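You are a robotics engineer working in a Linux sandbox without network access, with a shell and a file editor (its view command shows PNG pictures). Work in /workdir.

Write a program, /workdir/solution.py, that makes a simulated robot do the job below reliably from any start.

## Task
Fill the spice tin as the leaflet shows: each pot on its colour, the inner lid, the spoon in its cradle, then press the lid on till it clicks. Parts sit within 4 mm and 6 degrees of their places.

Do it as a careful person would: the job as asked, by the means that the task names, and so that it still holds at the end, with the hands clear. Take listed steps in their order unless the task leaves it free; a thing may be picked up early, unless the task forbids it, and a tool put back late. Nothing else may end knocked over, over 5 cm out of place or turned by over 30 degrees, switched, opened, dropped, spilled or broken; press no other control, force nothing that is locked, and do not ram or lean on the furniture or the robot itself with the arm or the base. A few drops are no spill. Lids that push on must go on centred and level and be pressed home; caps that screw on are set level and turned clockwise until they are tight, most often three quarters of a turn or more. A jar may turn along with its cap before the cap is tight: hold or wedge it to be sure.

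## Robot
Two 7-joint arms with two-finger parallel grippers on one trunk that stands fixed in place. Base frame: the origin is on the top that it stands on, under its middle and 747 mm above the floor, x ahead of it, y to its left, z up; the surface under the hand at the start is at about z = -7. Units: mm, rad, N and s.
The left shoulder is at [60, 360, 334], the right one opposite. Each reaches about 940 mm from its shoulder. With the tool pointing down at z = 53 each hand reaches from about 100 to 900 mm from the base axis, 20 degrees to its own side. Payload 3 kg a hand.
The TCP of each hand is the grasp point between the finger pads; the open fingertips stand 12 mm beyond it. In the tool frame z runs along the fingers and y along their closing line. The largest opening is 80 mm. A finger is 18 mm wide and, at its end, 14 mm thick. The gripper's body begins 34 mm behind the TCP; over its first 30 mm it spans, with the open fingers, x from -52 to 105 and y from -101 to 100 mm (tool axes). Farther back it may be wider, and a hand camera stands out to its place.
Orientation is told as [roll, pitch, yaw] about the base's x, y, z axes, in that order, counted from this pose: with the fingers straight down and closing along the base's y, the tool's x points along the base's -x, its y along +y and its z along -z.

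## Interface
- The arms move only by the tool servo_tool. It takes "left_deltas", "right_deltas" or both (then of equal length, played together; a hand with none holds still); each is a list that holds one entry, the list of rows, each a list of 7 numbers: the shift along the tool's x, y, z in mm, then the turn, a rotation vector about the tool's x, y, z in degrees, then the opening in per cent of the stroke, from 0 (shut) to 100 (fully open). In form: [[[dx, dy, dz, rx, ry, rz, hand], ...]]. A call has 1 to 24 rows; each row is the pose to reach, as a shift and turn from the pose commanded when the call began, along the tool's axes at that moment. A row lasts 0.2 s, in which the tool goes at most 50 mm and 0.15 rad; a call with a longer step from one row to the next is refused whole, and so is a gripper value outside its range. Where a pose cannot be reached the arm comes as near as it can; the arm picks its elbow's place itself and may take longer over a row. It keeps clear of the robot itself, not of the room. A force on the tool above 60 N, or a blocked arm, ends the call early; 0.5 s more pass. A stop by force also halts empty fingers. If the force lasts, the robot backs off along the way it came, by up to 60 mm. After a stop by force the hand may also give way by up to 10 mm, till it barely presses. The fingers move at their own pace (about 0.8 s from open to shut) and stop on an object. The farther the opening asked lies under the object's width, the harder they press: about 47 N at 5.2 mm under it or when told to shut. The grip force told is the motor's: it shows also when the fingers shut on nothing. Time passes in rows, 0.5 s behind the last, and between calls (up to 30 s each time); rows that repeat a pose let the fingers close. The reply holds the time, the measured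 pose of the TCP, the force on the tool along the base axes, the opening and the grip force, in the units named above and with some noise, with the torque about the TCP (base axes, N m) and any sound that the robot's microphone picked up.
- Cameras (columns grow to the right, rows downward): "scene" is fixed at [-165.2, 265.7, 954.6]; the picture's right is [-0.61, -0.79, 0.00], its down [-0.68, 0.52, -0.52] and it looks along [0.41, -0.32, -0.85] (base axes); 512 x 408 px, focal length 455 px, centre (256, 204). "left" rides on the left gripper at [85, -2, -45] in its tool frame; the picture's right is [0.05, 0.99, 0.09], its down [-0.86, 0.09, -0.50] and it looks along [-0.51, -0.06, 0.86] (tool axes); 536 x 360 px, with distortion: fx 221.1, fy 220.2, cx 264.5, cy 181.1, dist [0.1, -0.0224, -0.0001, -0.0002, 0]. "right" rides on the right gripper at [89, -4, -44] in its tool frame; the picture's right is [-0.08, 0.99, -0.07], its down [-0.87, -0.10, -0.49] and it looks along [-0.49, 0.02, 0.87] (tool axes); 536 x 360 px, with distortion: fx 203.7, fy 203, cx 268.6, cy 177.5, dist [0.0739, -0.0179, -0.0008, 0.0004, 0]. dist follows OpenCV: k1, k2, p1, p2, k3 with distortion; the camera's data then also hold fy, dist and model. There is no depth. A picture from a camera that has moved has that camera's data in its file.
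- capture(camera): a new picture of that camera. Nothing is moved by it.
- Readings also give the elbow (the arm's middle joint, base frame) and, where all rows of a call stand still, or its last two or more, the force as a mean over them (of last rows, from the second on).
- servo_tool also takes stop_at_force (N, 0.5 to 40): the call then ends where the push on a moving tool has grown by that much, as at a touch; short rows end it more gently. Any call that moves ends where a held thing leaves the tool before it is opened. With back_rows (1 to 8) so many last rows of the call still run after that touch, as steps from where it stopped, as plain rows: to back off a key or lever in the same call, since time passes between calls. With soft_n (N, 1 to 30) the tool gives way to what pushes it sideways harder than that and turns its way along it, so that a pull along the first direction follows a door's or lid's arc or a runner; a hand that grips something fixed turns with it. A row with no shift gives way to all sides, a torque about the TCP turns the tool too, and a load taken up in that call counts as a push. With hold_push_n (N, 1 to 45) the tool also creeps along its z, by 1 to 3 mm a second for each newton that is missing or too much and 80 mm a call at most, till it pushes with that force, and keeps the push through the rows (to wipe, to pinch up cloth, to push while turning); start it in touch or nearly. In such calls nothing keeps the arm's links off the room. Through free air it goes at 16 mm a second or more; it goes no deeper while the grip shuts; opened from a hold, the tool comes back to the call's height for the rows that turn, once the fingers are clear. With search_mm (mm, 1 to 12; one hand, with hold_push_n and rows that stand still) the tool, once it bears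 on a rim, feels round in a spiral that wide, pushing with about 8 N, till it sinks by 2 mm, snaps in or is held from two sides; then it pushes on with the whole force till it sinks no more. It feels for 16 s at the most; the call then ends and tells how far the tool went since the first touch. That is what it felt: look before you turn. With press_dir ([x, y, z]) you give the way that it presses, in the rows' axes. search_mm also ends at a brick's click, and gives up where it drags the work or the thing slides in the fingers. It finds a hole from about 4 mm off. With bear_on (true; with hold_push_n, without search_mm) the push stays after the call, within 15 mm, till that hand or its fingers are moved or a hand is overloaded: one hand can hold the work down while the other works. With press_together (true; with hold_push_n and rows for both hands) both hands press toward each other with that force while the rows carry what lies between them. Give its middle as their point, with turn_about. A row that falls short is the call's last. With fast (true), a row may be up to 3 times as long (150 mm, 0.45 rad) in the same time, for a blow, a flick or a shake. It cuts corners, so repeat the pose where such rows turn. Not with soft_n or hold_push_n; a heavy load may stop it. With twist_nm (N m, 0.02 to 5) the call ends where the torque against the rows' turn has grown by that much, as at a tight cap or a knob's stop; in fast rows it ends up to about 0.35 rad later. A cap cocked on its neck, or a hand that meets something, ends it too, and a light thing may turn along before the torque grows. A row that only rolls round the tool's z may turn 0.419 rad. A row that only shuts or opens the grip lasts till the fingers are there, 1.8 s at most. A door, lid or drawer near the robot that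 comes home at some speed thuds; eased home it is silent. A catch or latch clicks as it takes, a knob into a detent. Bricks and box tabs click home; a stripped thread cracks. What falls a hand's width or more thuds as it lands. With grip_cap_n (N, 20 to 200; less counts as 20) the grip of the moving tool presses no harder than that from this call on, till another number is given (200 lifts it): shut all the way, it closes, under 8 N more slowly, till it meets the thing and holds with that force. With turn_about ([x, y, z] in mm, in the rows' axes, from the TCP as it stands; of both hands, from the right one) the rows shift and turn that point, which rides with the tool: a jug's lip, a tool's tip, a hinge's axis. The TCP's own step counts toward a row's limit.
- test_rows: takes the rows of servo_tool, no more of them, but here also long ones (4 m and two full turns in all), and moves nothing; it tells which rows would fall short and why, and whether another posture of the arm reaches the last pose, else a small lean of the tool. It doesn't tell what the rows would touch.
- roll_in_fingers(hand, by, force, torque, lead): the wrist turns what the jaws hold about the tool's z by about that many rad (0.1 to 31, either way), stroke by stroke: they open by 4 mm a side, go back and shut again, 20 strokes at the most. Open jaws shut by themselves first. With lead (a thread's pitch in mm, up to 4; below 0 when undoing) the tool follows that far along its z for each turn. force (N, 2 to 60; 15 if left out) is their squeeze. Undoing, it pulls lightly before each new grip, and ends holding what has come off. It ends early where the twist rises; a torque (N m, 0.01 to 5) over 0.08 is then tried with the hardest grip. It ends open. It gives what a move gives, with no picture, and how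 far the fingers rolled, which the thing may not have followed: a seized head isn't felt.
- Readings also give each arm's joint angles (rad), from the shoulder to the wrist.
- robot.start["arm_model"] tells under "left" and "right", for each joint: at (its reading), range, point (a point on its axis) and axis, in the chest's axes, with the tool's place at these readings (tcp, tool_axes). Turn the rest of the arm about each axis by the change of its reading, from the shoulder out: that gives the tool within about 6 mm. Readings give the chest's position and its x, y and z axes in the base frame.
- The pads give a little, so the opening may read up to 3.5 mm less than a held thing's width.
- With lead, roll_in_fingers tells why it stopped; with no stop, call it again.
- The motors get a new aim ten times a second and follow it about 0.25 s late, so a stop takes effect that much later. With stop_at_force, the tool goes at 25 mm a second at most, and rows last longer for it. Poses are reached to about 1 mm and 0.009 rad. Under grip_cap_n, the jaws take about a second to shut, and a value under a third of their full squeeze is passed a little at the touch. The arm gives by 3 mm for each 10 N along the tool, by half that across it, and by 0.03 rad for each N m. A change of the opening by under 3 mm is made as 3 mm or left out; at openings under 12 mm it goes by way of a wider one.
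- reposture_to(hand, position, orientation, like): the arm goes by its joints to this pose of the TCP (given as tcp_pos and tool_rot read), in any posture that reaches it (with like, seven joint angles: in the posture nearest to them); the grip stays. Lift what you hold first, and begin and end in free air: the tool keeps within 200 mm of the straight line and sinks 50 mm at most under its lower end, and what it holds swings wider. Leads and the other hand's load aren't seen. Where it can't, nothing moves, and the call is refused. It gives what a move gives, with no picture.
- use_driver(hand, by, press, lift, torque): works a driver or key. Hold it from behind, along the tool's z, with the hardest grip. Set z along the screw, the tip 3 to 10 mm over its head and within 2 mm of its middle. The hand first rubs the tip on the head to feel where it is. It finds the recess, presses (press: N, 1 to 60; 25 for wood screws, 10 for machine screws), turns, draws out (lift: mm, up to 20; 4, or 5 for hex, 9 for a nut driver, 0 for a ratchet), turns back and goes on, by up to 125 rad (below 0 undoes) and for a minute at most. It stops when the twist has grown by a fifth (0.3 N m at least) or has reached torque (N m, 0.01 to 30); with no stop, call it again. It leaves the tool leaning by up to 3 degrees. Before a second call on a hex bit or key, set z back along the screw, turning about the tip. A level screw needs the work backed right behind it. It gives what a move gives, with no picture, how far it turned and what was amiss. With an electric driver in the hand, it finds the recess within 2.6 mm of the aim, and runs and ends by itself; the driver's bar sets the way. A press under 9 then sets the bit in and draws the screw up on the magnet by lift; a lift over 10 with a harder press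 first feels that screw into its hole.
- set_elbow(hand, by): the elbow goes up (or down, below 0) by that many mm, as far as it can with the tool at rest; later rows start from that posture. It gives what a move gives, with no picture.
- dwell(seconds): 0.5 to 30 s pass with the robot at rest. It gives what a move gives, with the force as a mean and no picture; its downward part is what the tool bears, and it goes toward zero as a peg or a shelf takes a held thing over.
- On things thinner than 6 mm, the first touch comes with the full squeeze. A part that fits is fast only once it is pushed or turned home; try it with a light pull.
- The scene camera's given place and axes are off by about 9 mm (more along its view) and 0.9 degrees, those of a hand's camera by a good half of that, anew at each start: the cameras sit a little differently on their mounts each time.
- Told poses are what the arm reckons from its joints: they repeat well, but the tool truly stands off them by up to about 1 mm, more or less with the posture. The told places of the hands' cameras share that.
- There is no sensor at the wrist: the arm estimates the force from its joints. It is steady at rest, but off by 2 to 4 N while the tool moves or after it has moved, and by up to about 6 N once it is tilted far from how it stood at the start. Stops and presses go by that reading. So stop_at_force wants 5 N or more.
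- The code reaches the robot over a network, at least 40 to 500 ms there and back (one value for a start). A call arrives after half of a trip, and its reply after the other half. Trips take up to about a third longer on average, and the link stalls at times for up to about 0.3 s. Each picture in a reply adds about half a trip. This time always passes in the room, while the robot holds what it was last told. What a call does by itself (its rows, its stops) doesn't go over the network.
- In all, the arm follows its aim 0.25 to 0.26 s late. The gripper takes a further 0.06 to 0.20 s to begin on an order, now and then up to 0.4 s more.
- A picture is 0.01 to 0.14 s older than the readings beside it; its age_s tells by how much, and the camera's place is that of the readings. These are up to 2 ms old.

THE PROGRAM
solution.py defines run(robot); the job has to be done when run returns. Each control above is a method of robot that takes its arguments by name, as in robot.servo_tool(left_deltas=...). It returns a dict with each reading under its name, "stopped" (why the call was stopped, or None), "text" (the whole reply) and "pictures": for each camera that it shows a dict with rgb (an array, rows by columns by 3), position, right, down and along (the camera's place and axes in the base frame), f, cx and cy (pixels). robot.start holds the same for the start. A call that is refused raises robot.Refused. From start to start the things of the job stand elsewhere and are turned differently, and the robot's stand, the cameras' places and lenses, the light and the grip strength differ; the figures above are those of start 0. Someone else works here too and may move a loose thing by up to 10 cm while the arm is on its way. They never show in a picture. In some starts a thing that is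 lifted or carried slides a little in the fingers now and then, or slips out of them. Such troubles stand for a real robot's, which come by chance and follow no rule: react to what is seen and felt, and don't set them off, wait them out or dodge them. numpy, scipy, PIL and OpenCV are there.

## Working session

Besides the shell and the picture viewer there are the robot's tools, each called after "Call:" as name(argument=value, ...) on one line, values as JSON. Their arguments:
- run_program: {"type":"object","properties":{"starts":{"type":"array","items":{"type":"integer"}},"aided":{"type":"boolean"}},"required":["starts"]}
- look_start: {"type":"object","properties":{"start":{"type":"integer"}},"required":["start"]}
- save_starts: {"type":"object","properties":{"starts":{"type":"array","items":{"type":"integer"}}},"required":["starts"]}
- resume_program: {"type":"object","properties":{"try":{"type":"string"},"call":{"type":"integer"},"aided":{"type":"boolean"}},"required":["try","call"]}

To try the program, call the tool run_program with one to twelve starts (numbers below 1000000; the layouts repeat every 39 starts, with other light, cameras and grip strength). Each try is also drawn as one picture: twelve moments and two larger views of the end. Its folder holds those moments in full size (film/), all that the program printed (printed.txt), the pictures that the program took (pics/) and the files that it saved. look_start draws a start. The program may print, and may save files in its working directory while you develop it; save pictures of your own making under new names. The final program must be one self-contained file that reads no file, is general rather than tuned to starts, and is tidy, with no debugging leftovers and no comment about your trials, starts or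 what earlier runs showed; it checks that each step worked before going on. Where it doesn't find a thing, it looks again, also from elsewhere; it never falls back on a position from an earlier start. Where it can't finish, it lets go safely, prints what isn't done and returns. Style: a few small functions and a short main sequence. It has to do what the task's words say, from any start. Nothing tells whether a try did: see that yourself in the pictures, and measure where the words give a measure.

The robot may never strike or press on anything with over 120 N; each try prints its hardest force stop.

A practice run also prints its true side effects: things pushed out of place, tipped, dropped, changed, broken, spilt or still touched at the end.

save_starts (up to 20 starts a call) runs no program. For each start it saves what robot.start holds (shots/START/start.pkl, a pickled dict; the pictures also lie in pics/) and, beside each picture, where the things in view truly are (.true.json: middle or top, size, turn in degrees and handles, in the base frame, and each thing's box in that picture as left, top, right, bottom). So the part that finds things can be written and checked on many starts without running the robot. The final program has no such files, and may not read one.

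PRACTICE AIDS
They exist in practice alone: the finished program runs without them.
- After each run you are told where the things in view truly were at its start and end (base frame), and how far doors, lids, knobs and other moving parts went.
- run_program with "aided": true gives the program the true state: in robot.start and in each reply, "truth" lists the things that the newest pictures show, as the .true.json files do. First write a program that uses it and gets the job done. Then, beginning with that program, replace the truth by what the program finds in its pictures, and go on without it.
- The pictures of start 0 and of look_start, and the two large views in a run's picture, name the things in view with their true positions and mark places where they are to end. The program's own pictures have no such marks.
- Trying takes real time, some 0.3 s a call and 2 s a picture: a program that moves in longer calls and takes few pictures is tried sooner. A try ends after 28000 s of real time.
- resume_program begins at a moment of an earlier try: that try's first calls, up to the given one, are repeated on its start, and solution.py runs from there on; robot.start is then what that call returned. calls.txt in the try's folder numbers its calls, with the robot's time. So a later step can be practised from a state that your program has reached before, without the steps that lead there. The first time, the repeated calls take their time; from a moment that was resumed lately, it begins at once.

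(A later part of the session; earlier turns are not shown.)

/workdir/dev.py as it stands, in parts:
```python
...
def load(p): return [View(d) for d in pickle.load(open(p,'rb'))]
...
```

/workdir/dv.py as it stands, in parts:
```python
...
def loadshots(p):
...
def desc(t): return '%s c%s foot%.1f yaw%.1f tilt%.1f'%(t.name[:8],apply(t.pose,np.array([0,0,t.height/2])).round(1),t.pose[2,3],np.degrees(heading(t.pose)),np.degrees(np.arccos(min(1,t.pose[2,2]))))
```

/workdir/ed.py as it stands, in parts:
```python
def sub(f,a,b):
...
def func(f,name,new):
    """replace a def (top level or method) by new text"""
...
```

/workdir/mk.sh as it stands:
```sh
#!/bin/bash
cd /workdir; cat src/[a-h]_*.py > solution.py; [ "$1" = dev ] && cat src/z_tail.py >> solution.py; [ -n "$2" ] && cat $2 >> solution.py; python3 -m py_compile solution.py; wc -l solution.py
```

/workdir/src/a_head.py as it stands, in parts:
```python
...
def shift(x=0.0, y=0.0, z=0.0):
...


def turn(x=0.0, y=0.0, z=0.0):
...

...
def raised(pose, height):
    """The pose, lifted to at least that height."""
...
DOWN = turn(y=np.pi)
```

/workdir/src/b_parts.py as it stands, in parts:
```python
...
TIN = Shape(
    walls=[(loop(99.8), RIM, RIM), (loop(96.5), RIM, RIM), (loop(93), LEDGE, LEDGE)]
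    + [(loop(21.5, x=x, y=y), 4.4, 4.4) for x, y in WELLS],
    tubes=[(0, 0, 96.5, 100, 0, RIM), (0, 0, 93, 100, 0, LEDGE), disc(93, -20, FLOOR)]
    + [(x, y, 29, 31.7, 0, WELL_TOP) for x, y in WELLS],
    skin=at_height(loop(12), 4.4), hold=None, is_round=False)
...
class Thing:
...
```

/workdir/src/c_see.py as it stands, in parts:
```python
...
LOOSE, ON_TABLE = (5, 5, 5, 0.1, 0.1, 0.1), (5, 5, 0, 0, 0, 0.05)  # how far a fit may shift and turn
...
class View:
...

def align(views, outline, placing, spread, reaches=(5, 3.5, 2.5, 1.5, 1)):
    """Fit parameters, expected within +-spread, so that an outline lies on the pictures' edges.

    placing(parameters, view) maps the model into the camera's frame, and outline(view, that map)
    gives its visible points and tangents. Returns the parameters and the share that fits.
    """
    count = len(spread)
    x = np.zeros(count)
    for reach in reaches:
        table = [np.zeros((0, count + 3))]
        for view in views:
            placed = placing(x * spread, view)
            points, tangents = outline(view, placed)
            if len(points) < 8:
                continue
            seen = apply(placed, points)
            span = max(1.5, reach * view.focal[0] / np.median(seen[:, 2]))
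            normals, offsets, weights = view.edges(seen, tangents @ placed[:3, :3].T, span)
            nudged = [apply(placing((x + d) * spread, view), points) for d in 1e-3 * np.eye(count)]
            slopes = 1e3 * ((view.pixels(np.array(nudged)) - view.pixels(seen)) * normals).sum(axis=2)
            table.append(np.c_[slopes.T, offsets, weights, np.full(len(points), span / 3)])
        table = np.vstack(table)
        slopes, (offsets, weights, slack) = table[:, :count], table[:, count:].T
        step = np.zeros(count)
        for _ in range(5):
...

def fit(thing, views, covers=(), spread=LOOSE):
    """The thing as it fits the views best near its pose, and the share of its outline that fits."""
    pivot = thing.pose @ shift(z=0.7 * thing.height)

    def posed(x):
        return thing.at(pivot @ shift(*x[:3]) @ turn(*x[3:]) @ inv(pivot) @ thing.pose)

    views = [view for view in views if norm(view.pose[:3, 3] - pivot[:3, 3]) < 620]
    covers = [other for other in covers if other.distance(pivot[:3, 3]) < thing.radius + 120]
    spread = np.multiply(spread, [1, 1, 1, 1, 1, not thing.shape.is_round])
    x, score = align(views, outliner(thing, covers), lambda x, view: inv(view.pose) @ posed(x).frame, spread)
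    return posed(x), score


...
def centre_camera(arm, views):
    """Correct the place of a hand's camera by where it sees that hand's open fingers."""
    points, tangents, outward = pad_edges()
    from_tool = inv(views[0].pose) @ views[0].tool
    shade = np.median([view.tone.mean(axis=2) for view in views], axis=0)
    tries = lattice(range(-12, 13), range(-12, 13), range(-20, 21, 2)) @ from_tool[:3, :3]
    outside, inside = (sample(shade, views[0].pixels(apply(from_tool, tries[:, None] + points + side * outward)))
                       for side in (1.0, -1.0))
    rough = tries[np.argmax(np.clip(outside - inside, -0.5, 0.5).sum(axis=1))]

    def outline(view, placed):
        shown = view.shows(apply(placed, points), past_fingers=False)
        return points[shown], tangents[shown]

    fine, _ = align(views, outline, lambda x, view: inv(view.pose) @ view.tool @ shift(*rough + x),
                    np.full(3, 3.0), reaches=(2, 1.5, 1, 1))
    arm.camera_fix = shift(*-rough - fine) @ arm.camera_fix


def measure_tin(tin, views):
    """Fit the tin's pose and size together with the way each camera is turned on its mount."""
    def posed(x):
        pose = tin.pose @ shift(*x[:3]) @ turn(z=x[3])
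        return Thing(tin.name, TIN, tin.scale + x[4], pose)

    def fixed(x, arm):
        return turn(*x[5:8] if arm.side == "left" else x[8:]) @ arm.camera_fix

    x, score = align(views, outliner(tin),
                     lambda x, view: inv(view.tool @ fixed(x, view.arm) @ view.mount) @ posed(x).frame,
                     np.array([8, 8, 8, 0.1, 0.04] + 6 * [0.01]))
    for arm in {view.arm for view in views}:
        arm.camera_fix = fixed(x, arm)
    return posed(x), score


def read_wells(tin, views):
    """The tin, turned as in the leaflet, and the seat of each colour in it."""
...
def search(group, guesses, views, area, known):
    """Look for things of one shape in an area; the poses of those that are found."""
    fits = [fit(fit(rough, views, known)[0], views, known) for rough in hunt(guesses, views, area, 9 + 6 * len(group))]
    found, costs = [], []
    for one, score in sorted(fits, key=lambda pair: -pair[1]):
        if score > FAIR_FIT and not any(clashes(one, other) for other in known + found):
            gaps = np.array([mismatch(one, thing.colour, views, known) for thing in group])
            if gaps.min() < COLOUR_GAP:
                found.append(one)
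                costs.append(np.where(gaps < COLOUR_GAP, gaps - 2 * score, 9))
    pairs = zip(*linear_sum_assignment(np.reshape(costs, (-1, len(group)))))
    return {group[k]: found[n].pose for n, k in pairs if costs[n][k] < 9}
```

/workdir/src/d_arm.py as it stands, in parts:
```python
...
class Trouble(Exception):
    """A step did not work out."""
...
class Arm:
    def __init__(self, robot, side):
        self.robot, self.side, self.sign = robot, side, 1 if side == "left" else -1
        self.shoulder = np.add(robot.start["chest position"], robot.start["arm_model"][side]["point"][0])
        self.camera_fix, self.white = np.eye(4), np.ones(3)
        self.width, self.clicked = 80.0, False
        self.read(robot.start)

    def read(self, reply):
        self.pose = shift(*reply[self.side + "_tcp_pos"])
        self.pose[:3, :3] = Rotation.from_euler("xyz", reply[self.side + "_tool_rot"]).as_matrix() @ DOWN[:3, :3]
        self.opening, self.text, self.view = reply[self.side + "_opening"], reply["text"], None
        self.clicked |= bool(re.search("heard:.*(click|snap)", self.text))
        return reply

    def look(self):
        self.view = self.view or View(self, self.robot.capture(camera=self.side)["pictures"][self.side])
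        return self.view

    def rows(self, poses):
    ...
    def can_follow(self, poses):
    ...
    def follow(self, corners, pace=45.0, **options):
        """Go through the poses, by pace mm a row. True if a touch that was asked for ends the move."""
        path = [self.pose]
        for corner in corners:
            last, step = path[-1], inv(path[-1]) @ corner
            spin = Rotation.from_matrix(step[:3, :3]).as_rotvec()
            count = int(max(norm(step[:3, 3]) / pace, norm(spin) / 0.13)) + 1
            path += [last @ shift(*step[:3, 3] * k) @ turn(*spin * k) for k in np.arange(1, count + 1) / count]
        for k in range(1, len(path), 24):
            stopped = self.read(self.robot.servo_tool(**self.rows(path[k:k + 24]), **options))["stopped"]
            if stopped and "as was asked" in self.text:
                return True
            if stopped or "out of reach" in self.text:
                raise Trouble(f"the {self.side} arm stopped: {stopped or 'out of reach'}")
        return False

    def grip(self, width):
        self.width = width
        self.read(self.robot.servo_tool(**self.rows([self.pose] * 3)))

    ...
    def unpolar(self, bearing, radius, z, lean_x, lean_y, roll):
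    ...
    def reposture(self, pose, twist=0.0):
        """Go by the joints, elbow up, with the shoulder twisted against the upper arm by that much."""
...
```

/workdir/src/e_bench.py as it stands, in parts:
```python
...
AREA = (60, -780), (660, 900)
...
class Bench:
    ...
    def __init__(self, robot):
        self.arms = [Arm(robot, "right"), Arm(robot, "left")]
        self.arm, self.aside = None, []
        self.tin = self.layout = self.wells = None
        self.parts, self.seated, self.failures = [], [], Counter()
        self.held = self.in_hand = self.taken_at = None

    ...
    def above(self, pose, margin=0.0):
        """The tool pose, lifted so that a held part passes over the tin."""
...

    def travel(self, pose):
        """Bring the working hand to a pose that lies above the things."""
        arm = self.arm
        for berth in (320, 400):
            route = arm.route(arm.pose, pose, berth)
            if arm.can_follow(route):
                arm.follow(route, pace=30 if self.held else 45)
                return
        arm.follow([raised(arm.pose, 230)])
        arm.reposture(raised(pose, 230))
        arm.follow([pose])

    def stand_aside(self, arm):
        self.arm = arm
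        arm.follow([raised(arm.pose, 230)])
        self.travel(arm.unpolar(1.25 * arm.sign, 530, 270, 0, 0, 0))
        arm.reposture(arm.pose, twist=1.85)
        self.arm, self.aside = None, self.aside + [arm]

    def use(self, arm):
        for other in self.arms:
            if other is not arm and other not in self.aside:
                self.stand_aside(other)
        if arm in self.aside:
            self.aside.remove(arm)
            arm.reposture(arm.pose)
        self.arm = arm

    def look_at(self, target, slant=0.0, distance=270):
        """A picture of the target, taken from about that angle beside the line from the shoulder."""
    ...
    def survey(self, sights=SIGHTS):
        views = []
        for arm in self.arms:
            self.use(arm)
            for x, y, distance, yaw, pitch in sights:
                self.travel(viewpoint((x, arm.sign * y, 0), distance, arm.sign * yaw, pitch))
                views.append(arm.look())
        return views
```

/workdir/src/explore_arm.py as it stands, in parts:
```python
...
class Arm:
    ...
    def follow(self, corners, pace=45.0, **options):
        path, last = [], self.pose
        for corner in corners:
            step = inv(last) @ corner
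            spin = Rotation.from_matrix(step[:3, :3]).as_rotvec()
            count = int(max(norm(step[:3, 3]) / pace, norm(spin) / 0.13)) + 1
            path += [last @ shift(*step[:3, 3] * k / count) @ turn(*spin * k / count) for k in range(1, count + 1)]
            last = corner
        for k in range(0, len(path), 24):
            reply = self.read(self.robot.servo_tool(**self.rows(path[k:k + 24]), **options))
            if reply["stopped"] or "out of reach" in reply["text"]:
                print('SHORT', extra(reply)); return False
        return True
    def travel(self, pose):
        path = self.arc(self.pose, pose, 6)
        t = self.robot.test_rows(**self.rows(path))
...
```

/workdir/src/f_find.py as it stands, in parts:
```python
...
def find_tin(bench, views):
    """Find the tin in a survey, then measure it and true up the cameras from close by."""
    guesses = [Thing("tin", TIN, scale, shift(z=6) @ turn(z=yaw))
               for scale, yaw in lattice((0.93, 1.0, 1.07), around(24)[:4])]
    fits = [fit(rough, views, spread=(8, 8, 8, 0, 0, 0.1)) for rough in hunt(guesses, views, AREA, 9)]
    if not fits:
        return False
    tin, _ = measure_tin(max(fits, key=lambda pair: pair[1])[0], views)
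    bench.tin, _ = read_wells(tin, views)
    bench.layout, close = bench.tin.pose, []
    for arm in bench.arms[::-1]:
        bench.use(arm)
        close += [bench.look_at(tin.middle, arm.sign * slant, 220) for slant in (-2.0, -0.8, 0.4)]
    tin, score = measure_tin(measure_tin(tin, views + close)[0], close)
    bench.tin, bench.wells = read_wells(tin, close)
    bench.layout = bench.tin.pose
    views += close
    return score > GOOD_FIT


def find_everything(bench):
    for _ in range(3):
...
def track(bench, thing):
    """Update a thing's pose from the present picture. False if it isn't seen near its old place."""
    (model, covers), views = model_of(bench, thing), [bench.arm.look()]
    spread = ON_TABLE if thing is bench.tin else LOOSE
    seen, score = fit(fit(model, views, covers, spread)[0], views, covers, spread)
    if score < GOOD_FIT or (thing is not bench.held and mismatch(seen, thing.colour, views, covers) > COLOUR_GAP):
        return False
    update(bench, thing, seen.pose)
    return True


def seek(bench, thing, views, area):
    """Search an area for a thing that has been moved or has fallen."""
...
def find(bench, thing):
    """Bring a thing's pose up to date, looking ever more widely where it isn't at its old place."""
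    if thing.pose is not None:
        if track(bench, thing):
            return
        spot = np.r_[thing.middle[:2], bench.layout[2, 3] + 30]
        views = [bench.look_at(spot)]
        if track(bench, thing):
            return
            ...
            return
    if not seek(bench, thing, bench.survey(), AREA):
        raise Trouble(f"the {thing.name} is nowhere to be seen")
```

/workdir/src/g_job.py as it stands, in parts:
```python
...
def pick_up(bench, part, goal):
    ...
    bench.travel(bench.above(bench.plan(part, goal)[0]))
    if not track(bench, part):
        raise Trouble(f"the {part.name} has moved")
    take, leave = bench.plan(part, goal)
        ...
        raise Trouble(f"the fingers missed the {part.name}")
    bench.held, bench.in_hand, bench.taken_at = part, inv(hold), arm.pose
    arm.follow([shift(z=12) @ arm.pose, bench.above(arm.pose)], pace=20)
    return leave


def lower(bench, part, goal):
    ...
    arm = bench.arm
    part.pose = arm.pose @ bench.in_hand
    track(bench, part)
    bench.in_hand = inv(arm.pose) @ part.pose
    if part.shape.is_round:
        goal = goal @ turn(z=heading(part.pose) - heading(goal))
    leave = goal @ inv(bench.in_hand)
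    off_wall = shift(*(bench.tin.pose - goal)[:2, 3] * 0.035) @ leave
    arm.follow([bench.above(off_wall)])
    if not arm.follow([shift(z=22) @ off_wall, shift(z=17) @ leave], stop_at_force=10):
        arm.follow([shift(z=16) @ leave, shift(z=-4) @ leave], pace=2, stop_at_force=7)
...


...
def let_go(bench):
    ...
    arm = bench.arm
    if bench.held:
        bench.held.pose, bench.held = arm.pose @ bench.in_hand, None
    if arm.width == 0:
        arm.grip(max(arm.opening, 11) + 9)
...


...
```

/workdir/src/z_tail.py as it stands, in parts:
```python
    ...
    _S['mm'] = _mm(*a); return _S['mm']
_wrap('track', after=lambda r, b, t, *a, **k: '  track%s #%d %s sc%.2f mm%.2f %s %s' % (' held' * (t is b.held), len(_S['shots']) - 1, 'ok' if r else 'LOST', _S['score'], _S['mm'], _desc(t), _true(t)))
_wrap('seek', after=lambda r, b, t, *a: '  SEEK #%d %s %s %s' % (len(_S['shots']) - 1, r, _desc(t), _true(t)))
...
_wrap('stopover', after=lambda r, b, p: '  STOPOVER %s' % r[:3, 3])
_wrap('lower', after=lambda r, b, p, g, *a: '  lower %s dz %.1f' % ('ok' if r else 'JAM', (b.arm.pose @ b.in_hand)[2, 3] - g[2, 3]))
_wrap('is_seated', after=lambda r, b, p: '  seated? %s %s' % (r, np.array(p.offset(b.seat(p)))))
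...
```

View /workdir/tmp/a.png

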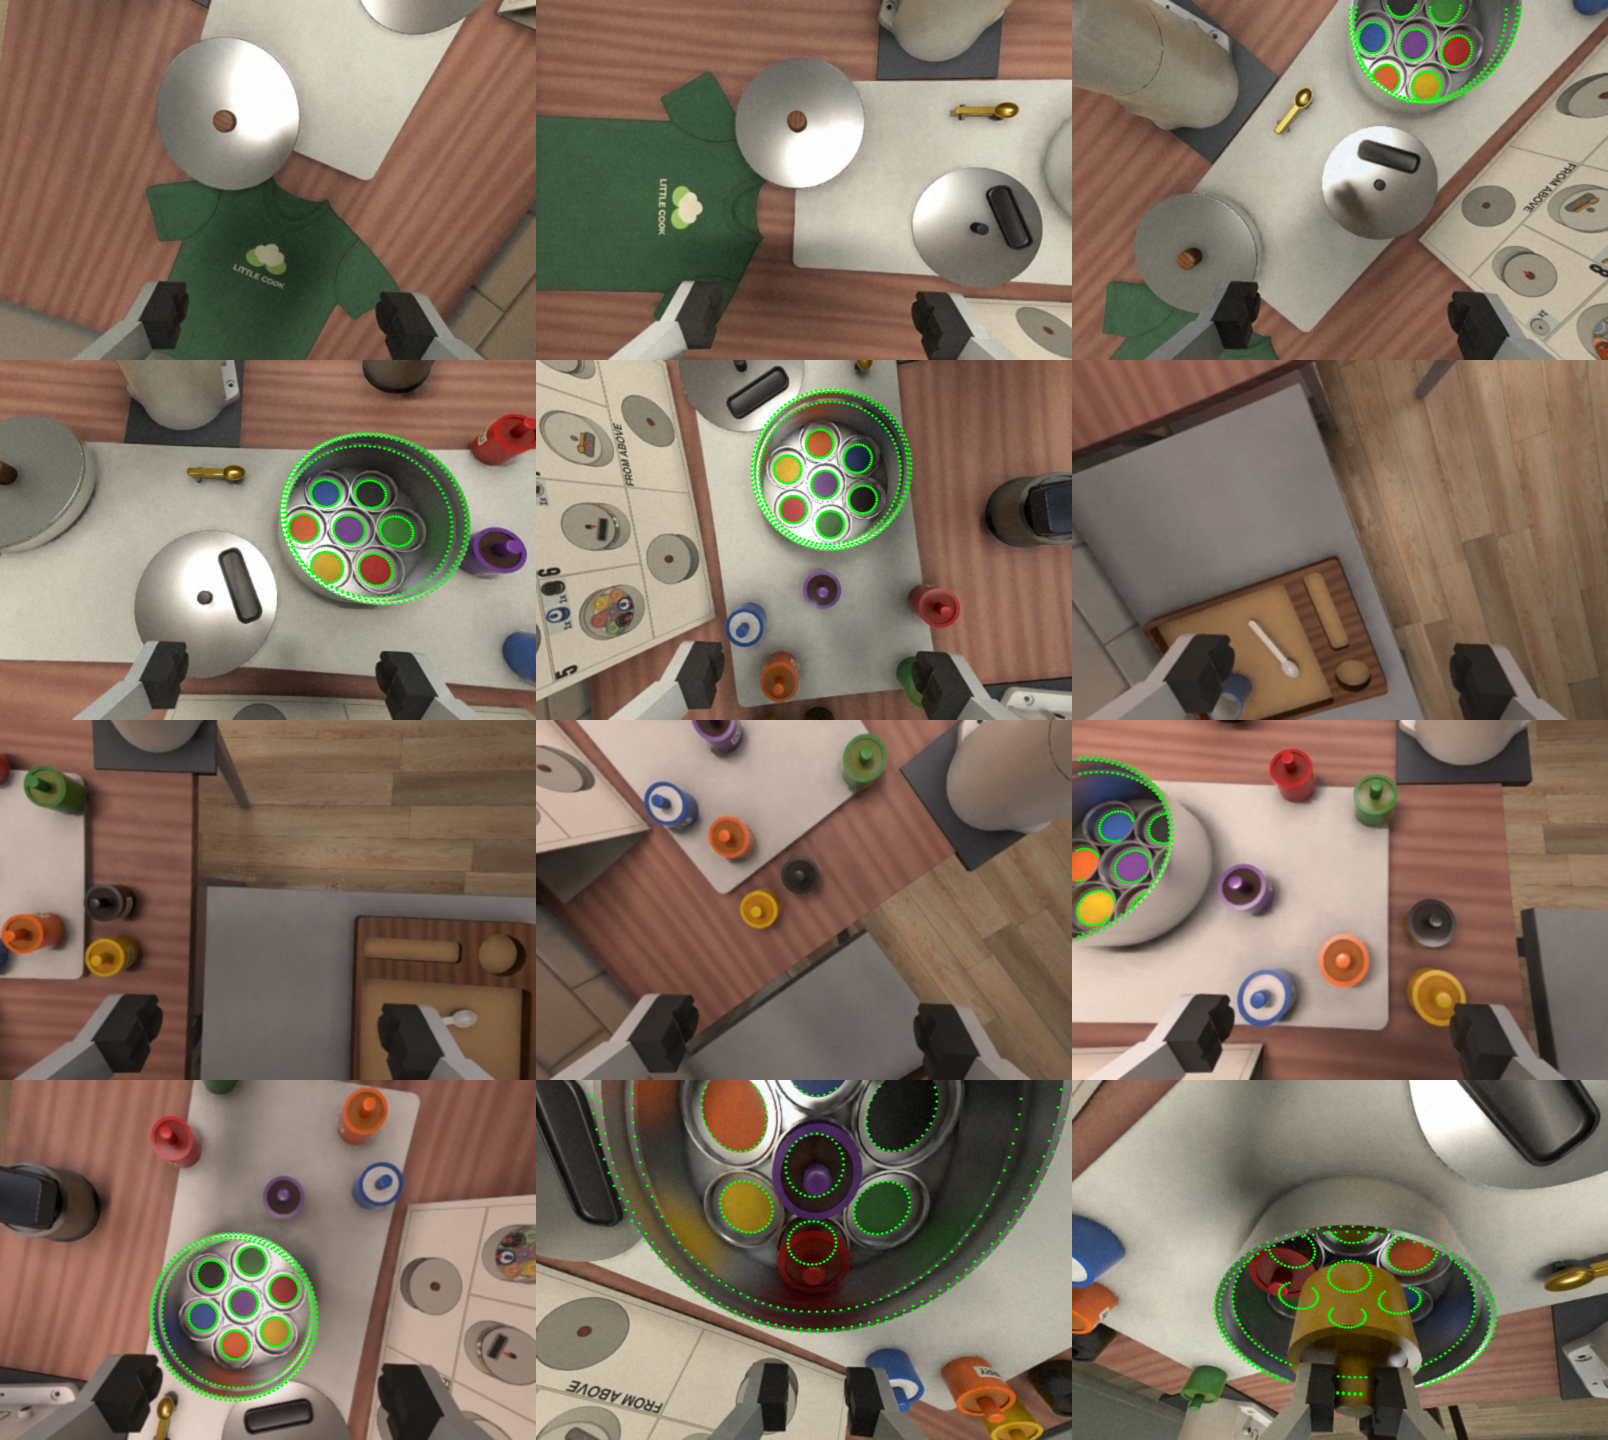

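```bash
cd /workdir && python3 - <<'E'
from ed import *
sub('c_see','''np.array([8, 8, 8, 0.1, 0.04] + 6 * [0.01]))''','''np.array([8, 8, 8, 0.1, 0.04] + 6 * [0.01]), np.geomspace(14, 1, 16))''')
sub('d_arm','''        self.width, self.clicked = 80.0, False
''','''        self.width, self.load, self.clicked = 80.0, None, False
''')
func('d_arm','read','''
    def read(self, reply):
        pose = shift(*reply[self.side + "_tcp_pos"])
        pose[:3, :3] = Rotation.from_euler("xyz", reply[self.side + "_tool_rot"]).as_matrix() @ DOWN[:3, :3]
        if self.load:
            self.load.pose = pose @ inv(self.pose) @ self.load.pose
        self.pose, self.opening, self.view = pose, reply[self.side + "_opening"], None
        self.clicked |= bool(re.search("heard:.*(click|snap)", reply["text"]))
        return reply
''')
sub('d_arm','''            stopped = self.read(self.robot.servo_tool(**self.rows(path[k:k + 24]), **options))["stopped"]
            if stopped and "as was asked" in self.text:
                return True
            if stopped or "out of reach" in self.text:
                raise Trouble(f"the {self.side} arm stopped: {stopped or 'out of reach'}")
''','''            reply = self.read(self.robot.servo_tool(**self.rows(path[k:k + 24]), **options))
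            if reply["stopped"] and "as was asked" in reply["text"]:
                return True
            if reply["stopped"] or "out of reach" in reply["text"]:
                raise Trouble(f"the {self.side} arm stopped: {reply['stopped'] or 'out of reach'}")
''')
sub('d_arm','''    def grip(self''','''    def rise(self, height, pace=45.0):
        if self.pose[2, 3] < height - 5:
            self.follow([raised(self.pose, height)], pace)

    def grip(self''')
sub('e_bench','[Arm(robot, "right"), Arm(robot, "left")]','[Arm(robot, "left"), Arm(robot, "right")]')
sub('e_bench','self.held = self.in_hand = self.taken_at = None','self.taken_at = None')
func('e_bench','travel','''
    def travel(self, pose):
        """Bring the working hand to a pose that lies above the things."""
        arm = self.arm
        for berth in () if arm in self.aside else (320, 400):
            route = arm.route(arm.pose, pose, berth)
            if arm.can_follow(route):
                arm.follow(route, pace=35 if arm.load else 45)
                return
        arm.rise(HIGH)
        arm.reposture(raised(pose, HIGH))
        self.aside.discard(arm)
        arm.follow([pose])
''')
func('e_bench','stand_aside','')
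func('e_bench','use','''
    def use(self, arm):
        """Work with this arm; the other swings outward, with its shoulder turned out of the way."""
        for other in self.arms:
            if other is not arm and other not in self.aside:
                other.rise(HIGH)
                other.reposture(other.unpolar(1.25 * other.sign, 550, HIGH, 0, 0, 0), twist=1.85)
                self.aside.add(other)
        self.arm = arm
''')
sub('e_bench','self.arm, self.aside = None, []','self.arm, self.aside = None, set()')
sub('e_bench','LEANS =','HIGH = 320  # a hand at this height passes over the leaflet\nLEANS =')
sub('e_bench','''            self.use(arm)
            for x, y''','''            self.use(arm)
            arm.rise(HIGH)
            for x, y''')
sub('f_find','thing is not bench.held','thing is not bench.arm.load')
sub('f_find','''    if not seek(bench, thing, bench.survey(), AREA):''','''    if bench.arm.load or not seek(bench, thing, bench.survey(), AREA):''')
sub('f_find','''    tin, score = measure_tin(measure_tin(tin, views + close)[0], close)
    bench.tin, bench.wells = read_wells(tin, close)
    bench.layout = bench.tin.pose
    views += close
''','''    views += close
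    tin, score = measure_tin(tin, views)
    bench.tin, bench.wells = read_wells(tin, close)
    bench.layout = bench.tin.pose
''')
sub('g_job','''    bench.held, bench.in_hand, bench.taken_at = part, inv(hold), arm.pose
''','''    arm.load, part.pose, bench.taken_at = part, arm.pose @ inv(hold), arm.pose
''')
sub('g_job','''    part.pose = arm.pose @ bench.in_hand
    track(bench, part)
    bench.in_hand = inv(arm.pose) @ part.pose
''','''    track(bench, part)
''')
sub('g_job','leave = goal @ inv(bench.in_hand)','leave = goal @ inv(part.pose) @ arm.pose')
sub('g_job','''    arm.follow([bench.above(off_wall)])
    if not arm.follow([shift(z=22)''','''    if not arm.follow([shift(z=-6) @ bench.above(off_wall), shift(z=22)''')
sub('g_job','''        part.pose = arm.pose @ bench.in_hand
        if stop is None and not track(bench, bench.tin) and part.radius < 60:
            raise Trouble("the tin has moved")
''','''        if stop is None and part.radius < 60 and not track(bench, bench.tin):
            before = bench.tin.pose
            find(bench, bench.tin)
            leave = bench.tin.pose @ inv(before) @ leave
            bench.travel(bench.above(leave))
''')
sub('g_job','''    if bench.held:
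        bench.held.pose, bench.held = arm.pose @ bench.in_hand, None
''','''    arm.load = None
''')
sub('g_job','''    if bench.held:
        arm.grip(0)''','''    if arm.load:
        arm.grip(0)''')
sub('z_tail','t is b.held','t is b.arm.load')
sub('z_tail','(b.arm.pose @ b.in_hand)[2, 3]','p.pose[2, 3]')
E
cat > tmp/t6.py <<'E'
import sys; sys.path.insert(0,'/workdir')
from dv import *
arms,V,T=loadshots(sys.argv[1]+'/shots.pkl')
views=V[:10]; F={}
for a in arms.values(): a.camera_fix=np.eye(4); centre_camera(a,[v for v in views if v.arm is a]); F[a]=a.camera_fix
rng=np.random.default_rng(0); t=T['steel spice tin']
for k in range(12):
    for a in F: a.camera_fix=F[a]
    d=rng.uniform(-1,1,5)*[11,11,6,.12,.07]
    tin=Thing('tin',TIN,t['size'][0]/200+d[4],shift(t['centre'][0]+d[0],t['centre'][1]+d[1],8+d[2])@turn(z=np.radians(t['yaw'])+d[3]))
    t0=time.time(); tin,sc=measure_tin(tin,views); print(d,desc(tin),round(tin.scale,3),round(sc,2),round(time.time()-t0,1))
E
python3 tmp/t6.py runs/009_start21; ./mk.sh dev
```

```text
[ 3.01 -5.06 -5.51 -0.12  0.04] tin c[299.4 -92.6  45.7] foot7.9 yaw-90.6 tilt0.0 1.023 0.86 0.3
[9.08 2.35 2.75 0.01 0.06] tin c[299.4 -92.6  45.7] foot7.9 yaw-90.6 tilt0.0 1.023 0.86 0.4
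[  6.95 -10.94   4.29  -0.11   0.03] tin c[299.4 -92.6  45.7] foot7.9 yaw-90.6 tilt0.0 1.023 0.86 0.3
[-7.14  7.99  0.5  -0.05 -0.01] tin c[299.4 -92.6  45.7] foot7.9 yaw-90.6 tilt0.0 1.023 0.86 0.3
[-10.38  -8.27   2.05   0.04   0.02] tin c[299.4 -92.6  45.7] foot7.9 yaw-90.6 tilt0.0 1.023 0.87 0.3
[-2.56 10.94  5.77  0.04  0.02] tin c[299.4 -92.5  45.7] foot7.9 yaw-90.6 tilt0.0 1.023 0.86 0.3
[ 4.15 -2.44 -4.38  0.05  0.  ] tin c[299.4 -92.6  45.7] foot7.9 yaw-90.6 tilt0.0 1.023 0.86 0.4
[-4.17 -0.31  4.67  0.1  -0.02] tin c[299.4 -92.5  45.7] foot7.9 yaw-90.6 tilt0.0 1.023 0.86 0.3
[ 1.57 -3.92  1.13 -0.04 -0.02] tin c[299.4 -92.6  45.7] foot7.9 yaw-90.6 tilt0.0 1.023 0.86 0.3
[ 8.59 -6.    1.48 -0.1   0.05] tin c[299.4 -92.6  45.7] foot7.9 yaw-90.6 tilt0.0 1.023 0.86 0.3
[ 6.32 -5.73  4.52 -0.11 -0.02] tin c[299.4 -92.6  45.7] foot7.9 yaw-90.6 tilt0.0 1.023 0.86 0.3
[-7.69 -1.09  3.56 -0.06 -0.06] tin c[299.4 -92.5  45.7] foot7.9 yaw-90.6 tilt0.0 1.023 0.86 0.3
1080 solution.py
```

```bash
cd /workdir && python3 - <<'E'
from ed import *
sub('c_see','spread, reaches=(5, 3.5, 2.5, 1.5, 1)):','spread, reach):')
sub('c_see','for reach in reaches:','for margin in np.geomspace(reach, 1, reach + 2):')
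sub('c_see','max(1.5, reach * view','max(1.5, margin * view')
sub('c_see','np.geomspace(14, 1, 16)','reach=14')
sub('c_see','reaches=(2, 1.5, 1, 1)','reach=2')
sub('c_see','spread=LOOSE):','spread=LOOSE, reach=7):')
sub('c_see','posed(x).frame, spread)','posed(x).frame, spread, reach)')
sub('c_see','fit(fit(rough, views, known)[0], views, known)','fit(rough, views, known)')
sub('f_find','fit(fit(model, views, covers, spread)[0], views, covers, spread)','fit(model, views, covers, spread)')
sub('f_find','spread=(8, 8, 8, 0, 0, 0.1))','spread=(8, 8, 8, 0, 0, 0.1), reach=14)')
E
./mk.sh dev; cat > lg.sh <<'E'
#!/bin/bash
# compact log: lg.sh run [pattern]
grep -v -E '^ *[0-9.]+      (servo|repos)' /workdir/runs/$1/log.txt | sed -E 's/ \([0-9.]+s\)$//; s/ c\[[^]]*\]//; s/ +/ /g' | cut -c1-170
E
chmod +x lg.sh
```

```text
1080 solution.py
```

Call:
run_program(starts=[21,0], aided=true)

```text
start 21: the program ran to its end; ended at 463 s after 343 calls; force stops 0; side effects: none; picture: runs/010_start21/film.png
truly, at the start (base frame, mm): yellow spice pot middle [448.0, 299.0, 23.0], turned 166.0 degrees; red spice pot middle [170.0, 116.0, 35.0], turned -35.0 degrees; green spice pot middle [205.0, 227.0, 35.0], turned -98.0 degrees; black spice pot middle [366.0, 296.0, 23.0], turned 155.0 degrees; blue spice pot middle [453.0, 108.0, 35.0], turned 157.0 degrees; orange spice pot middle [412.0, 193.0, 35.0], turned -85.0 degrees; purple spice pot middle [330.0, 69.0, 35.0], turned -138.0 degrees; flat inner lid middle [402.0, -291.0, 17.0], turned -157.0 degrees; brass spice spoon middle [217.0, -290.0, 19.0], turned -91.0 degrees; spice tin lid middle [240.0, -582.0, 27.0], turned -139.0 degrees; leaflet middle [613.0, -109.0, 129.0], turned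 -88.0 degrees; white prep board middle [327.0, -168.0, 5.0], turned -91.0 degrees; steel spice tin middle [299.0, -92.0, 46.0], turned -91.0 degrees
truly, at the end (base frame, mm): flat inner lid middle [300.0, -92.0, 79.0], turned -91.0 degrees; brass spice spoon middle [217.0, -290.0, 19.0], turned -91.0 degrees; spice tin lid middle [241.0, -582.0, 28.0], turned -139.0 degrees; green t-shirt middle [386.0, -834.0, -2.0], its own corners (two of the hem, then the upper outer ends) [[234.0, -1037.0, -2.0], [535.0, -1040.0, -1.0], [617.0, -735.0, -1.0], [157.0, -731.0, -1.0]], the middle of its top edge [388.0, -654.0, -2.0], 100% lying open; steel spice tin middle [299.0, -92.0, 46.0], turned -91.0 degrees; white prep board middle [327.0, -168.0, 5.0], turned -91.0 degrees; leaflet middle [613.0, -109.0, 129.0], turned -88.0 degrees
Stopped: the spoon is not in place (the spoon is out of reach). Not put in: spoon, lid.

start 0: the program ran to its end; ended at 80 s after 54 calls; force stops 0; side effects: none; picture: runs/010_start0/film.png
truly, at the start (base frame, mm): yellow spice pot middle [266.0, 57.0, 33.0], turned -82.0 degrees; red spice pot middle [343.0, 222.0, 33.0], turned 108.0 degrees; green spice pot middle [206.0, 200.0, 33.0], turned -145.0 degrees; black spice pot middle [373.0, 127.0, 33.0], turned 120.0 degrees; blue spice pot middle [491.0, 21.0, 33.0], turned -176.0 degrees; orange spice pot middle [469.0, 185.0, 33.0], turned 12.0 degrees; purple spice pot middle [372.0, 312.0, 22.0], turned 144.0 degrees; flat inner lid middle [421.0, -303.0, 14.0], turned 163.0 degrees; brass spice spoon middle [260.0, -284.0, 16.0], turned -88.0 degrees; spice tin lid middle [268.0, -535.0, 25.0], turned 90.0 degrees; leaflet middle [654.0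, -156.0, 126.0], turned -88.0 degrees; white prep board middle [362.0, -157.0, 2.0], turned -88.0 degrees; steel spice tin middle [331.0, -82.0, 44.0], turned -88.0 degrees
truly, at the end (base frame, mm): yellow spice pot middle [266.0, 57.0, 33.0], turned -82.0 degrees; red spice pot middle [343.0, 222.0, 33.0], turned 108.0 degrees; green spice pot middle [206.0, 200.0, 33.0], turned -145.0 degrees; black spice pot middle [373.0, 127.0, 33.0], turned 120.0 degrees; blue spice pot middle [491.0, 21.0, 33.0], turned -176.0 degrees; orange spice pot middle [469.0, 185.0, 33.0], turned 12.0 degrees; flat inner lid middle [421.0, -303.0, 14.0], turned 163.0 degrees; brass spice spoon middle [260.0, -284.0, 16.0], turned -88.0 degrees; spice tin lid middle [268.0, -535.0, 25.0], turned 90.0 degrees; steel spice tin middle [331.0, -82.0, 44.0], turned -88.0 degrees; white prep board middle [362.0, -157.0, 2.0], turned -88.0 degrees; leaflet middle [654.0, -156.0, 126.0], turned -88.0 degrees; green t-shirt middle [454.0, -819.0, -5.0], its own corners (two of the hem, then the upper outer ends) [[312.0, -1030.0, -5.0], [613.0, -1018.0, -4.0], [680.0, -709.0, -4.0], [220.0, -727.0, -4.0]], the middle of its top edge [447.0, -639.0, -5.0], 100% lying open
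  return _methods._mean(a, axis=axis, dtype=dtype,
  ret = ret.dtype.type(ret / rcount)
  ret = um.true_divide(
e(); r = f(*a, **k)
                                 ~^^^^^^^^^
  File "solution.py", line 785, in find_everything
    if find_tin(bench, views):
       ~~~~~~~~^^^^^^^^^^^^^^
  File "solution.py", line 775, in find_tin
    bench.tin, bench.wells = read_wells(tin, close)
                             ~~~~~~~~~~^^^^^^^^^^^^
  File "solution.py", line 480, in read_wells
    wells = dict(zip(POT_COLOURS, at_height(WELLS, FLOOR)[linear_sum_assignment(gaps)[1]]))
                                                          ~~~~~~~~~~~~~~~~~~~~~^^^^^^
ValueError: matrix contains invalid numeric entries
```

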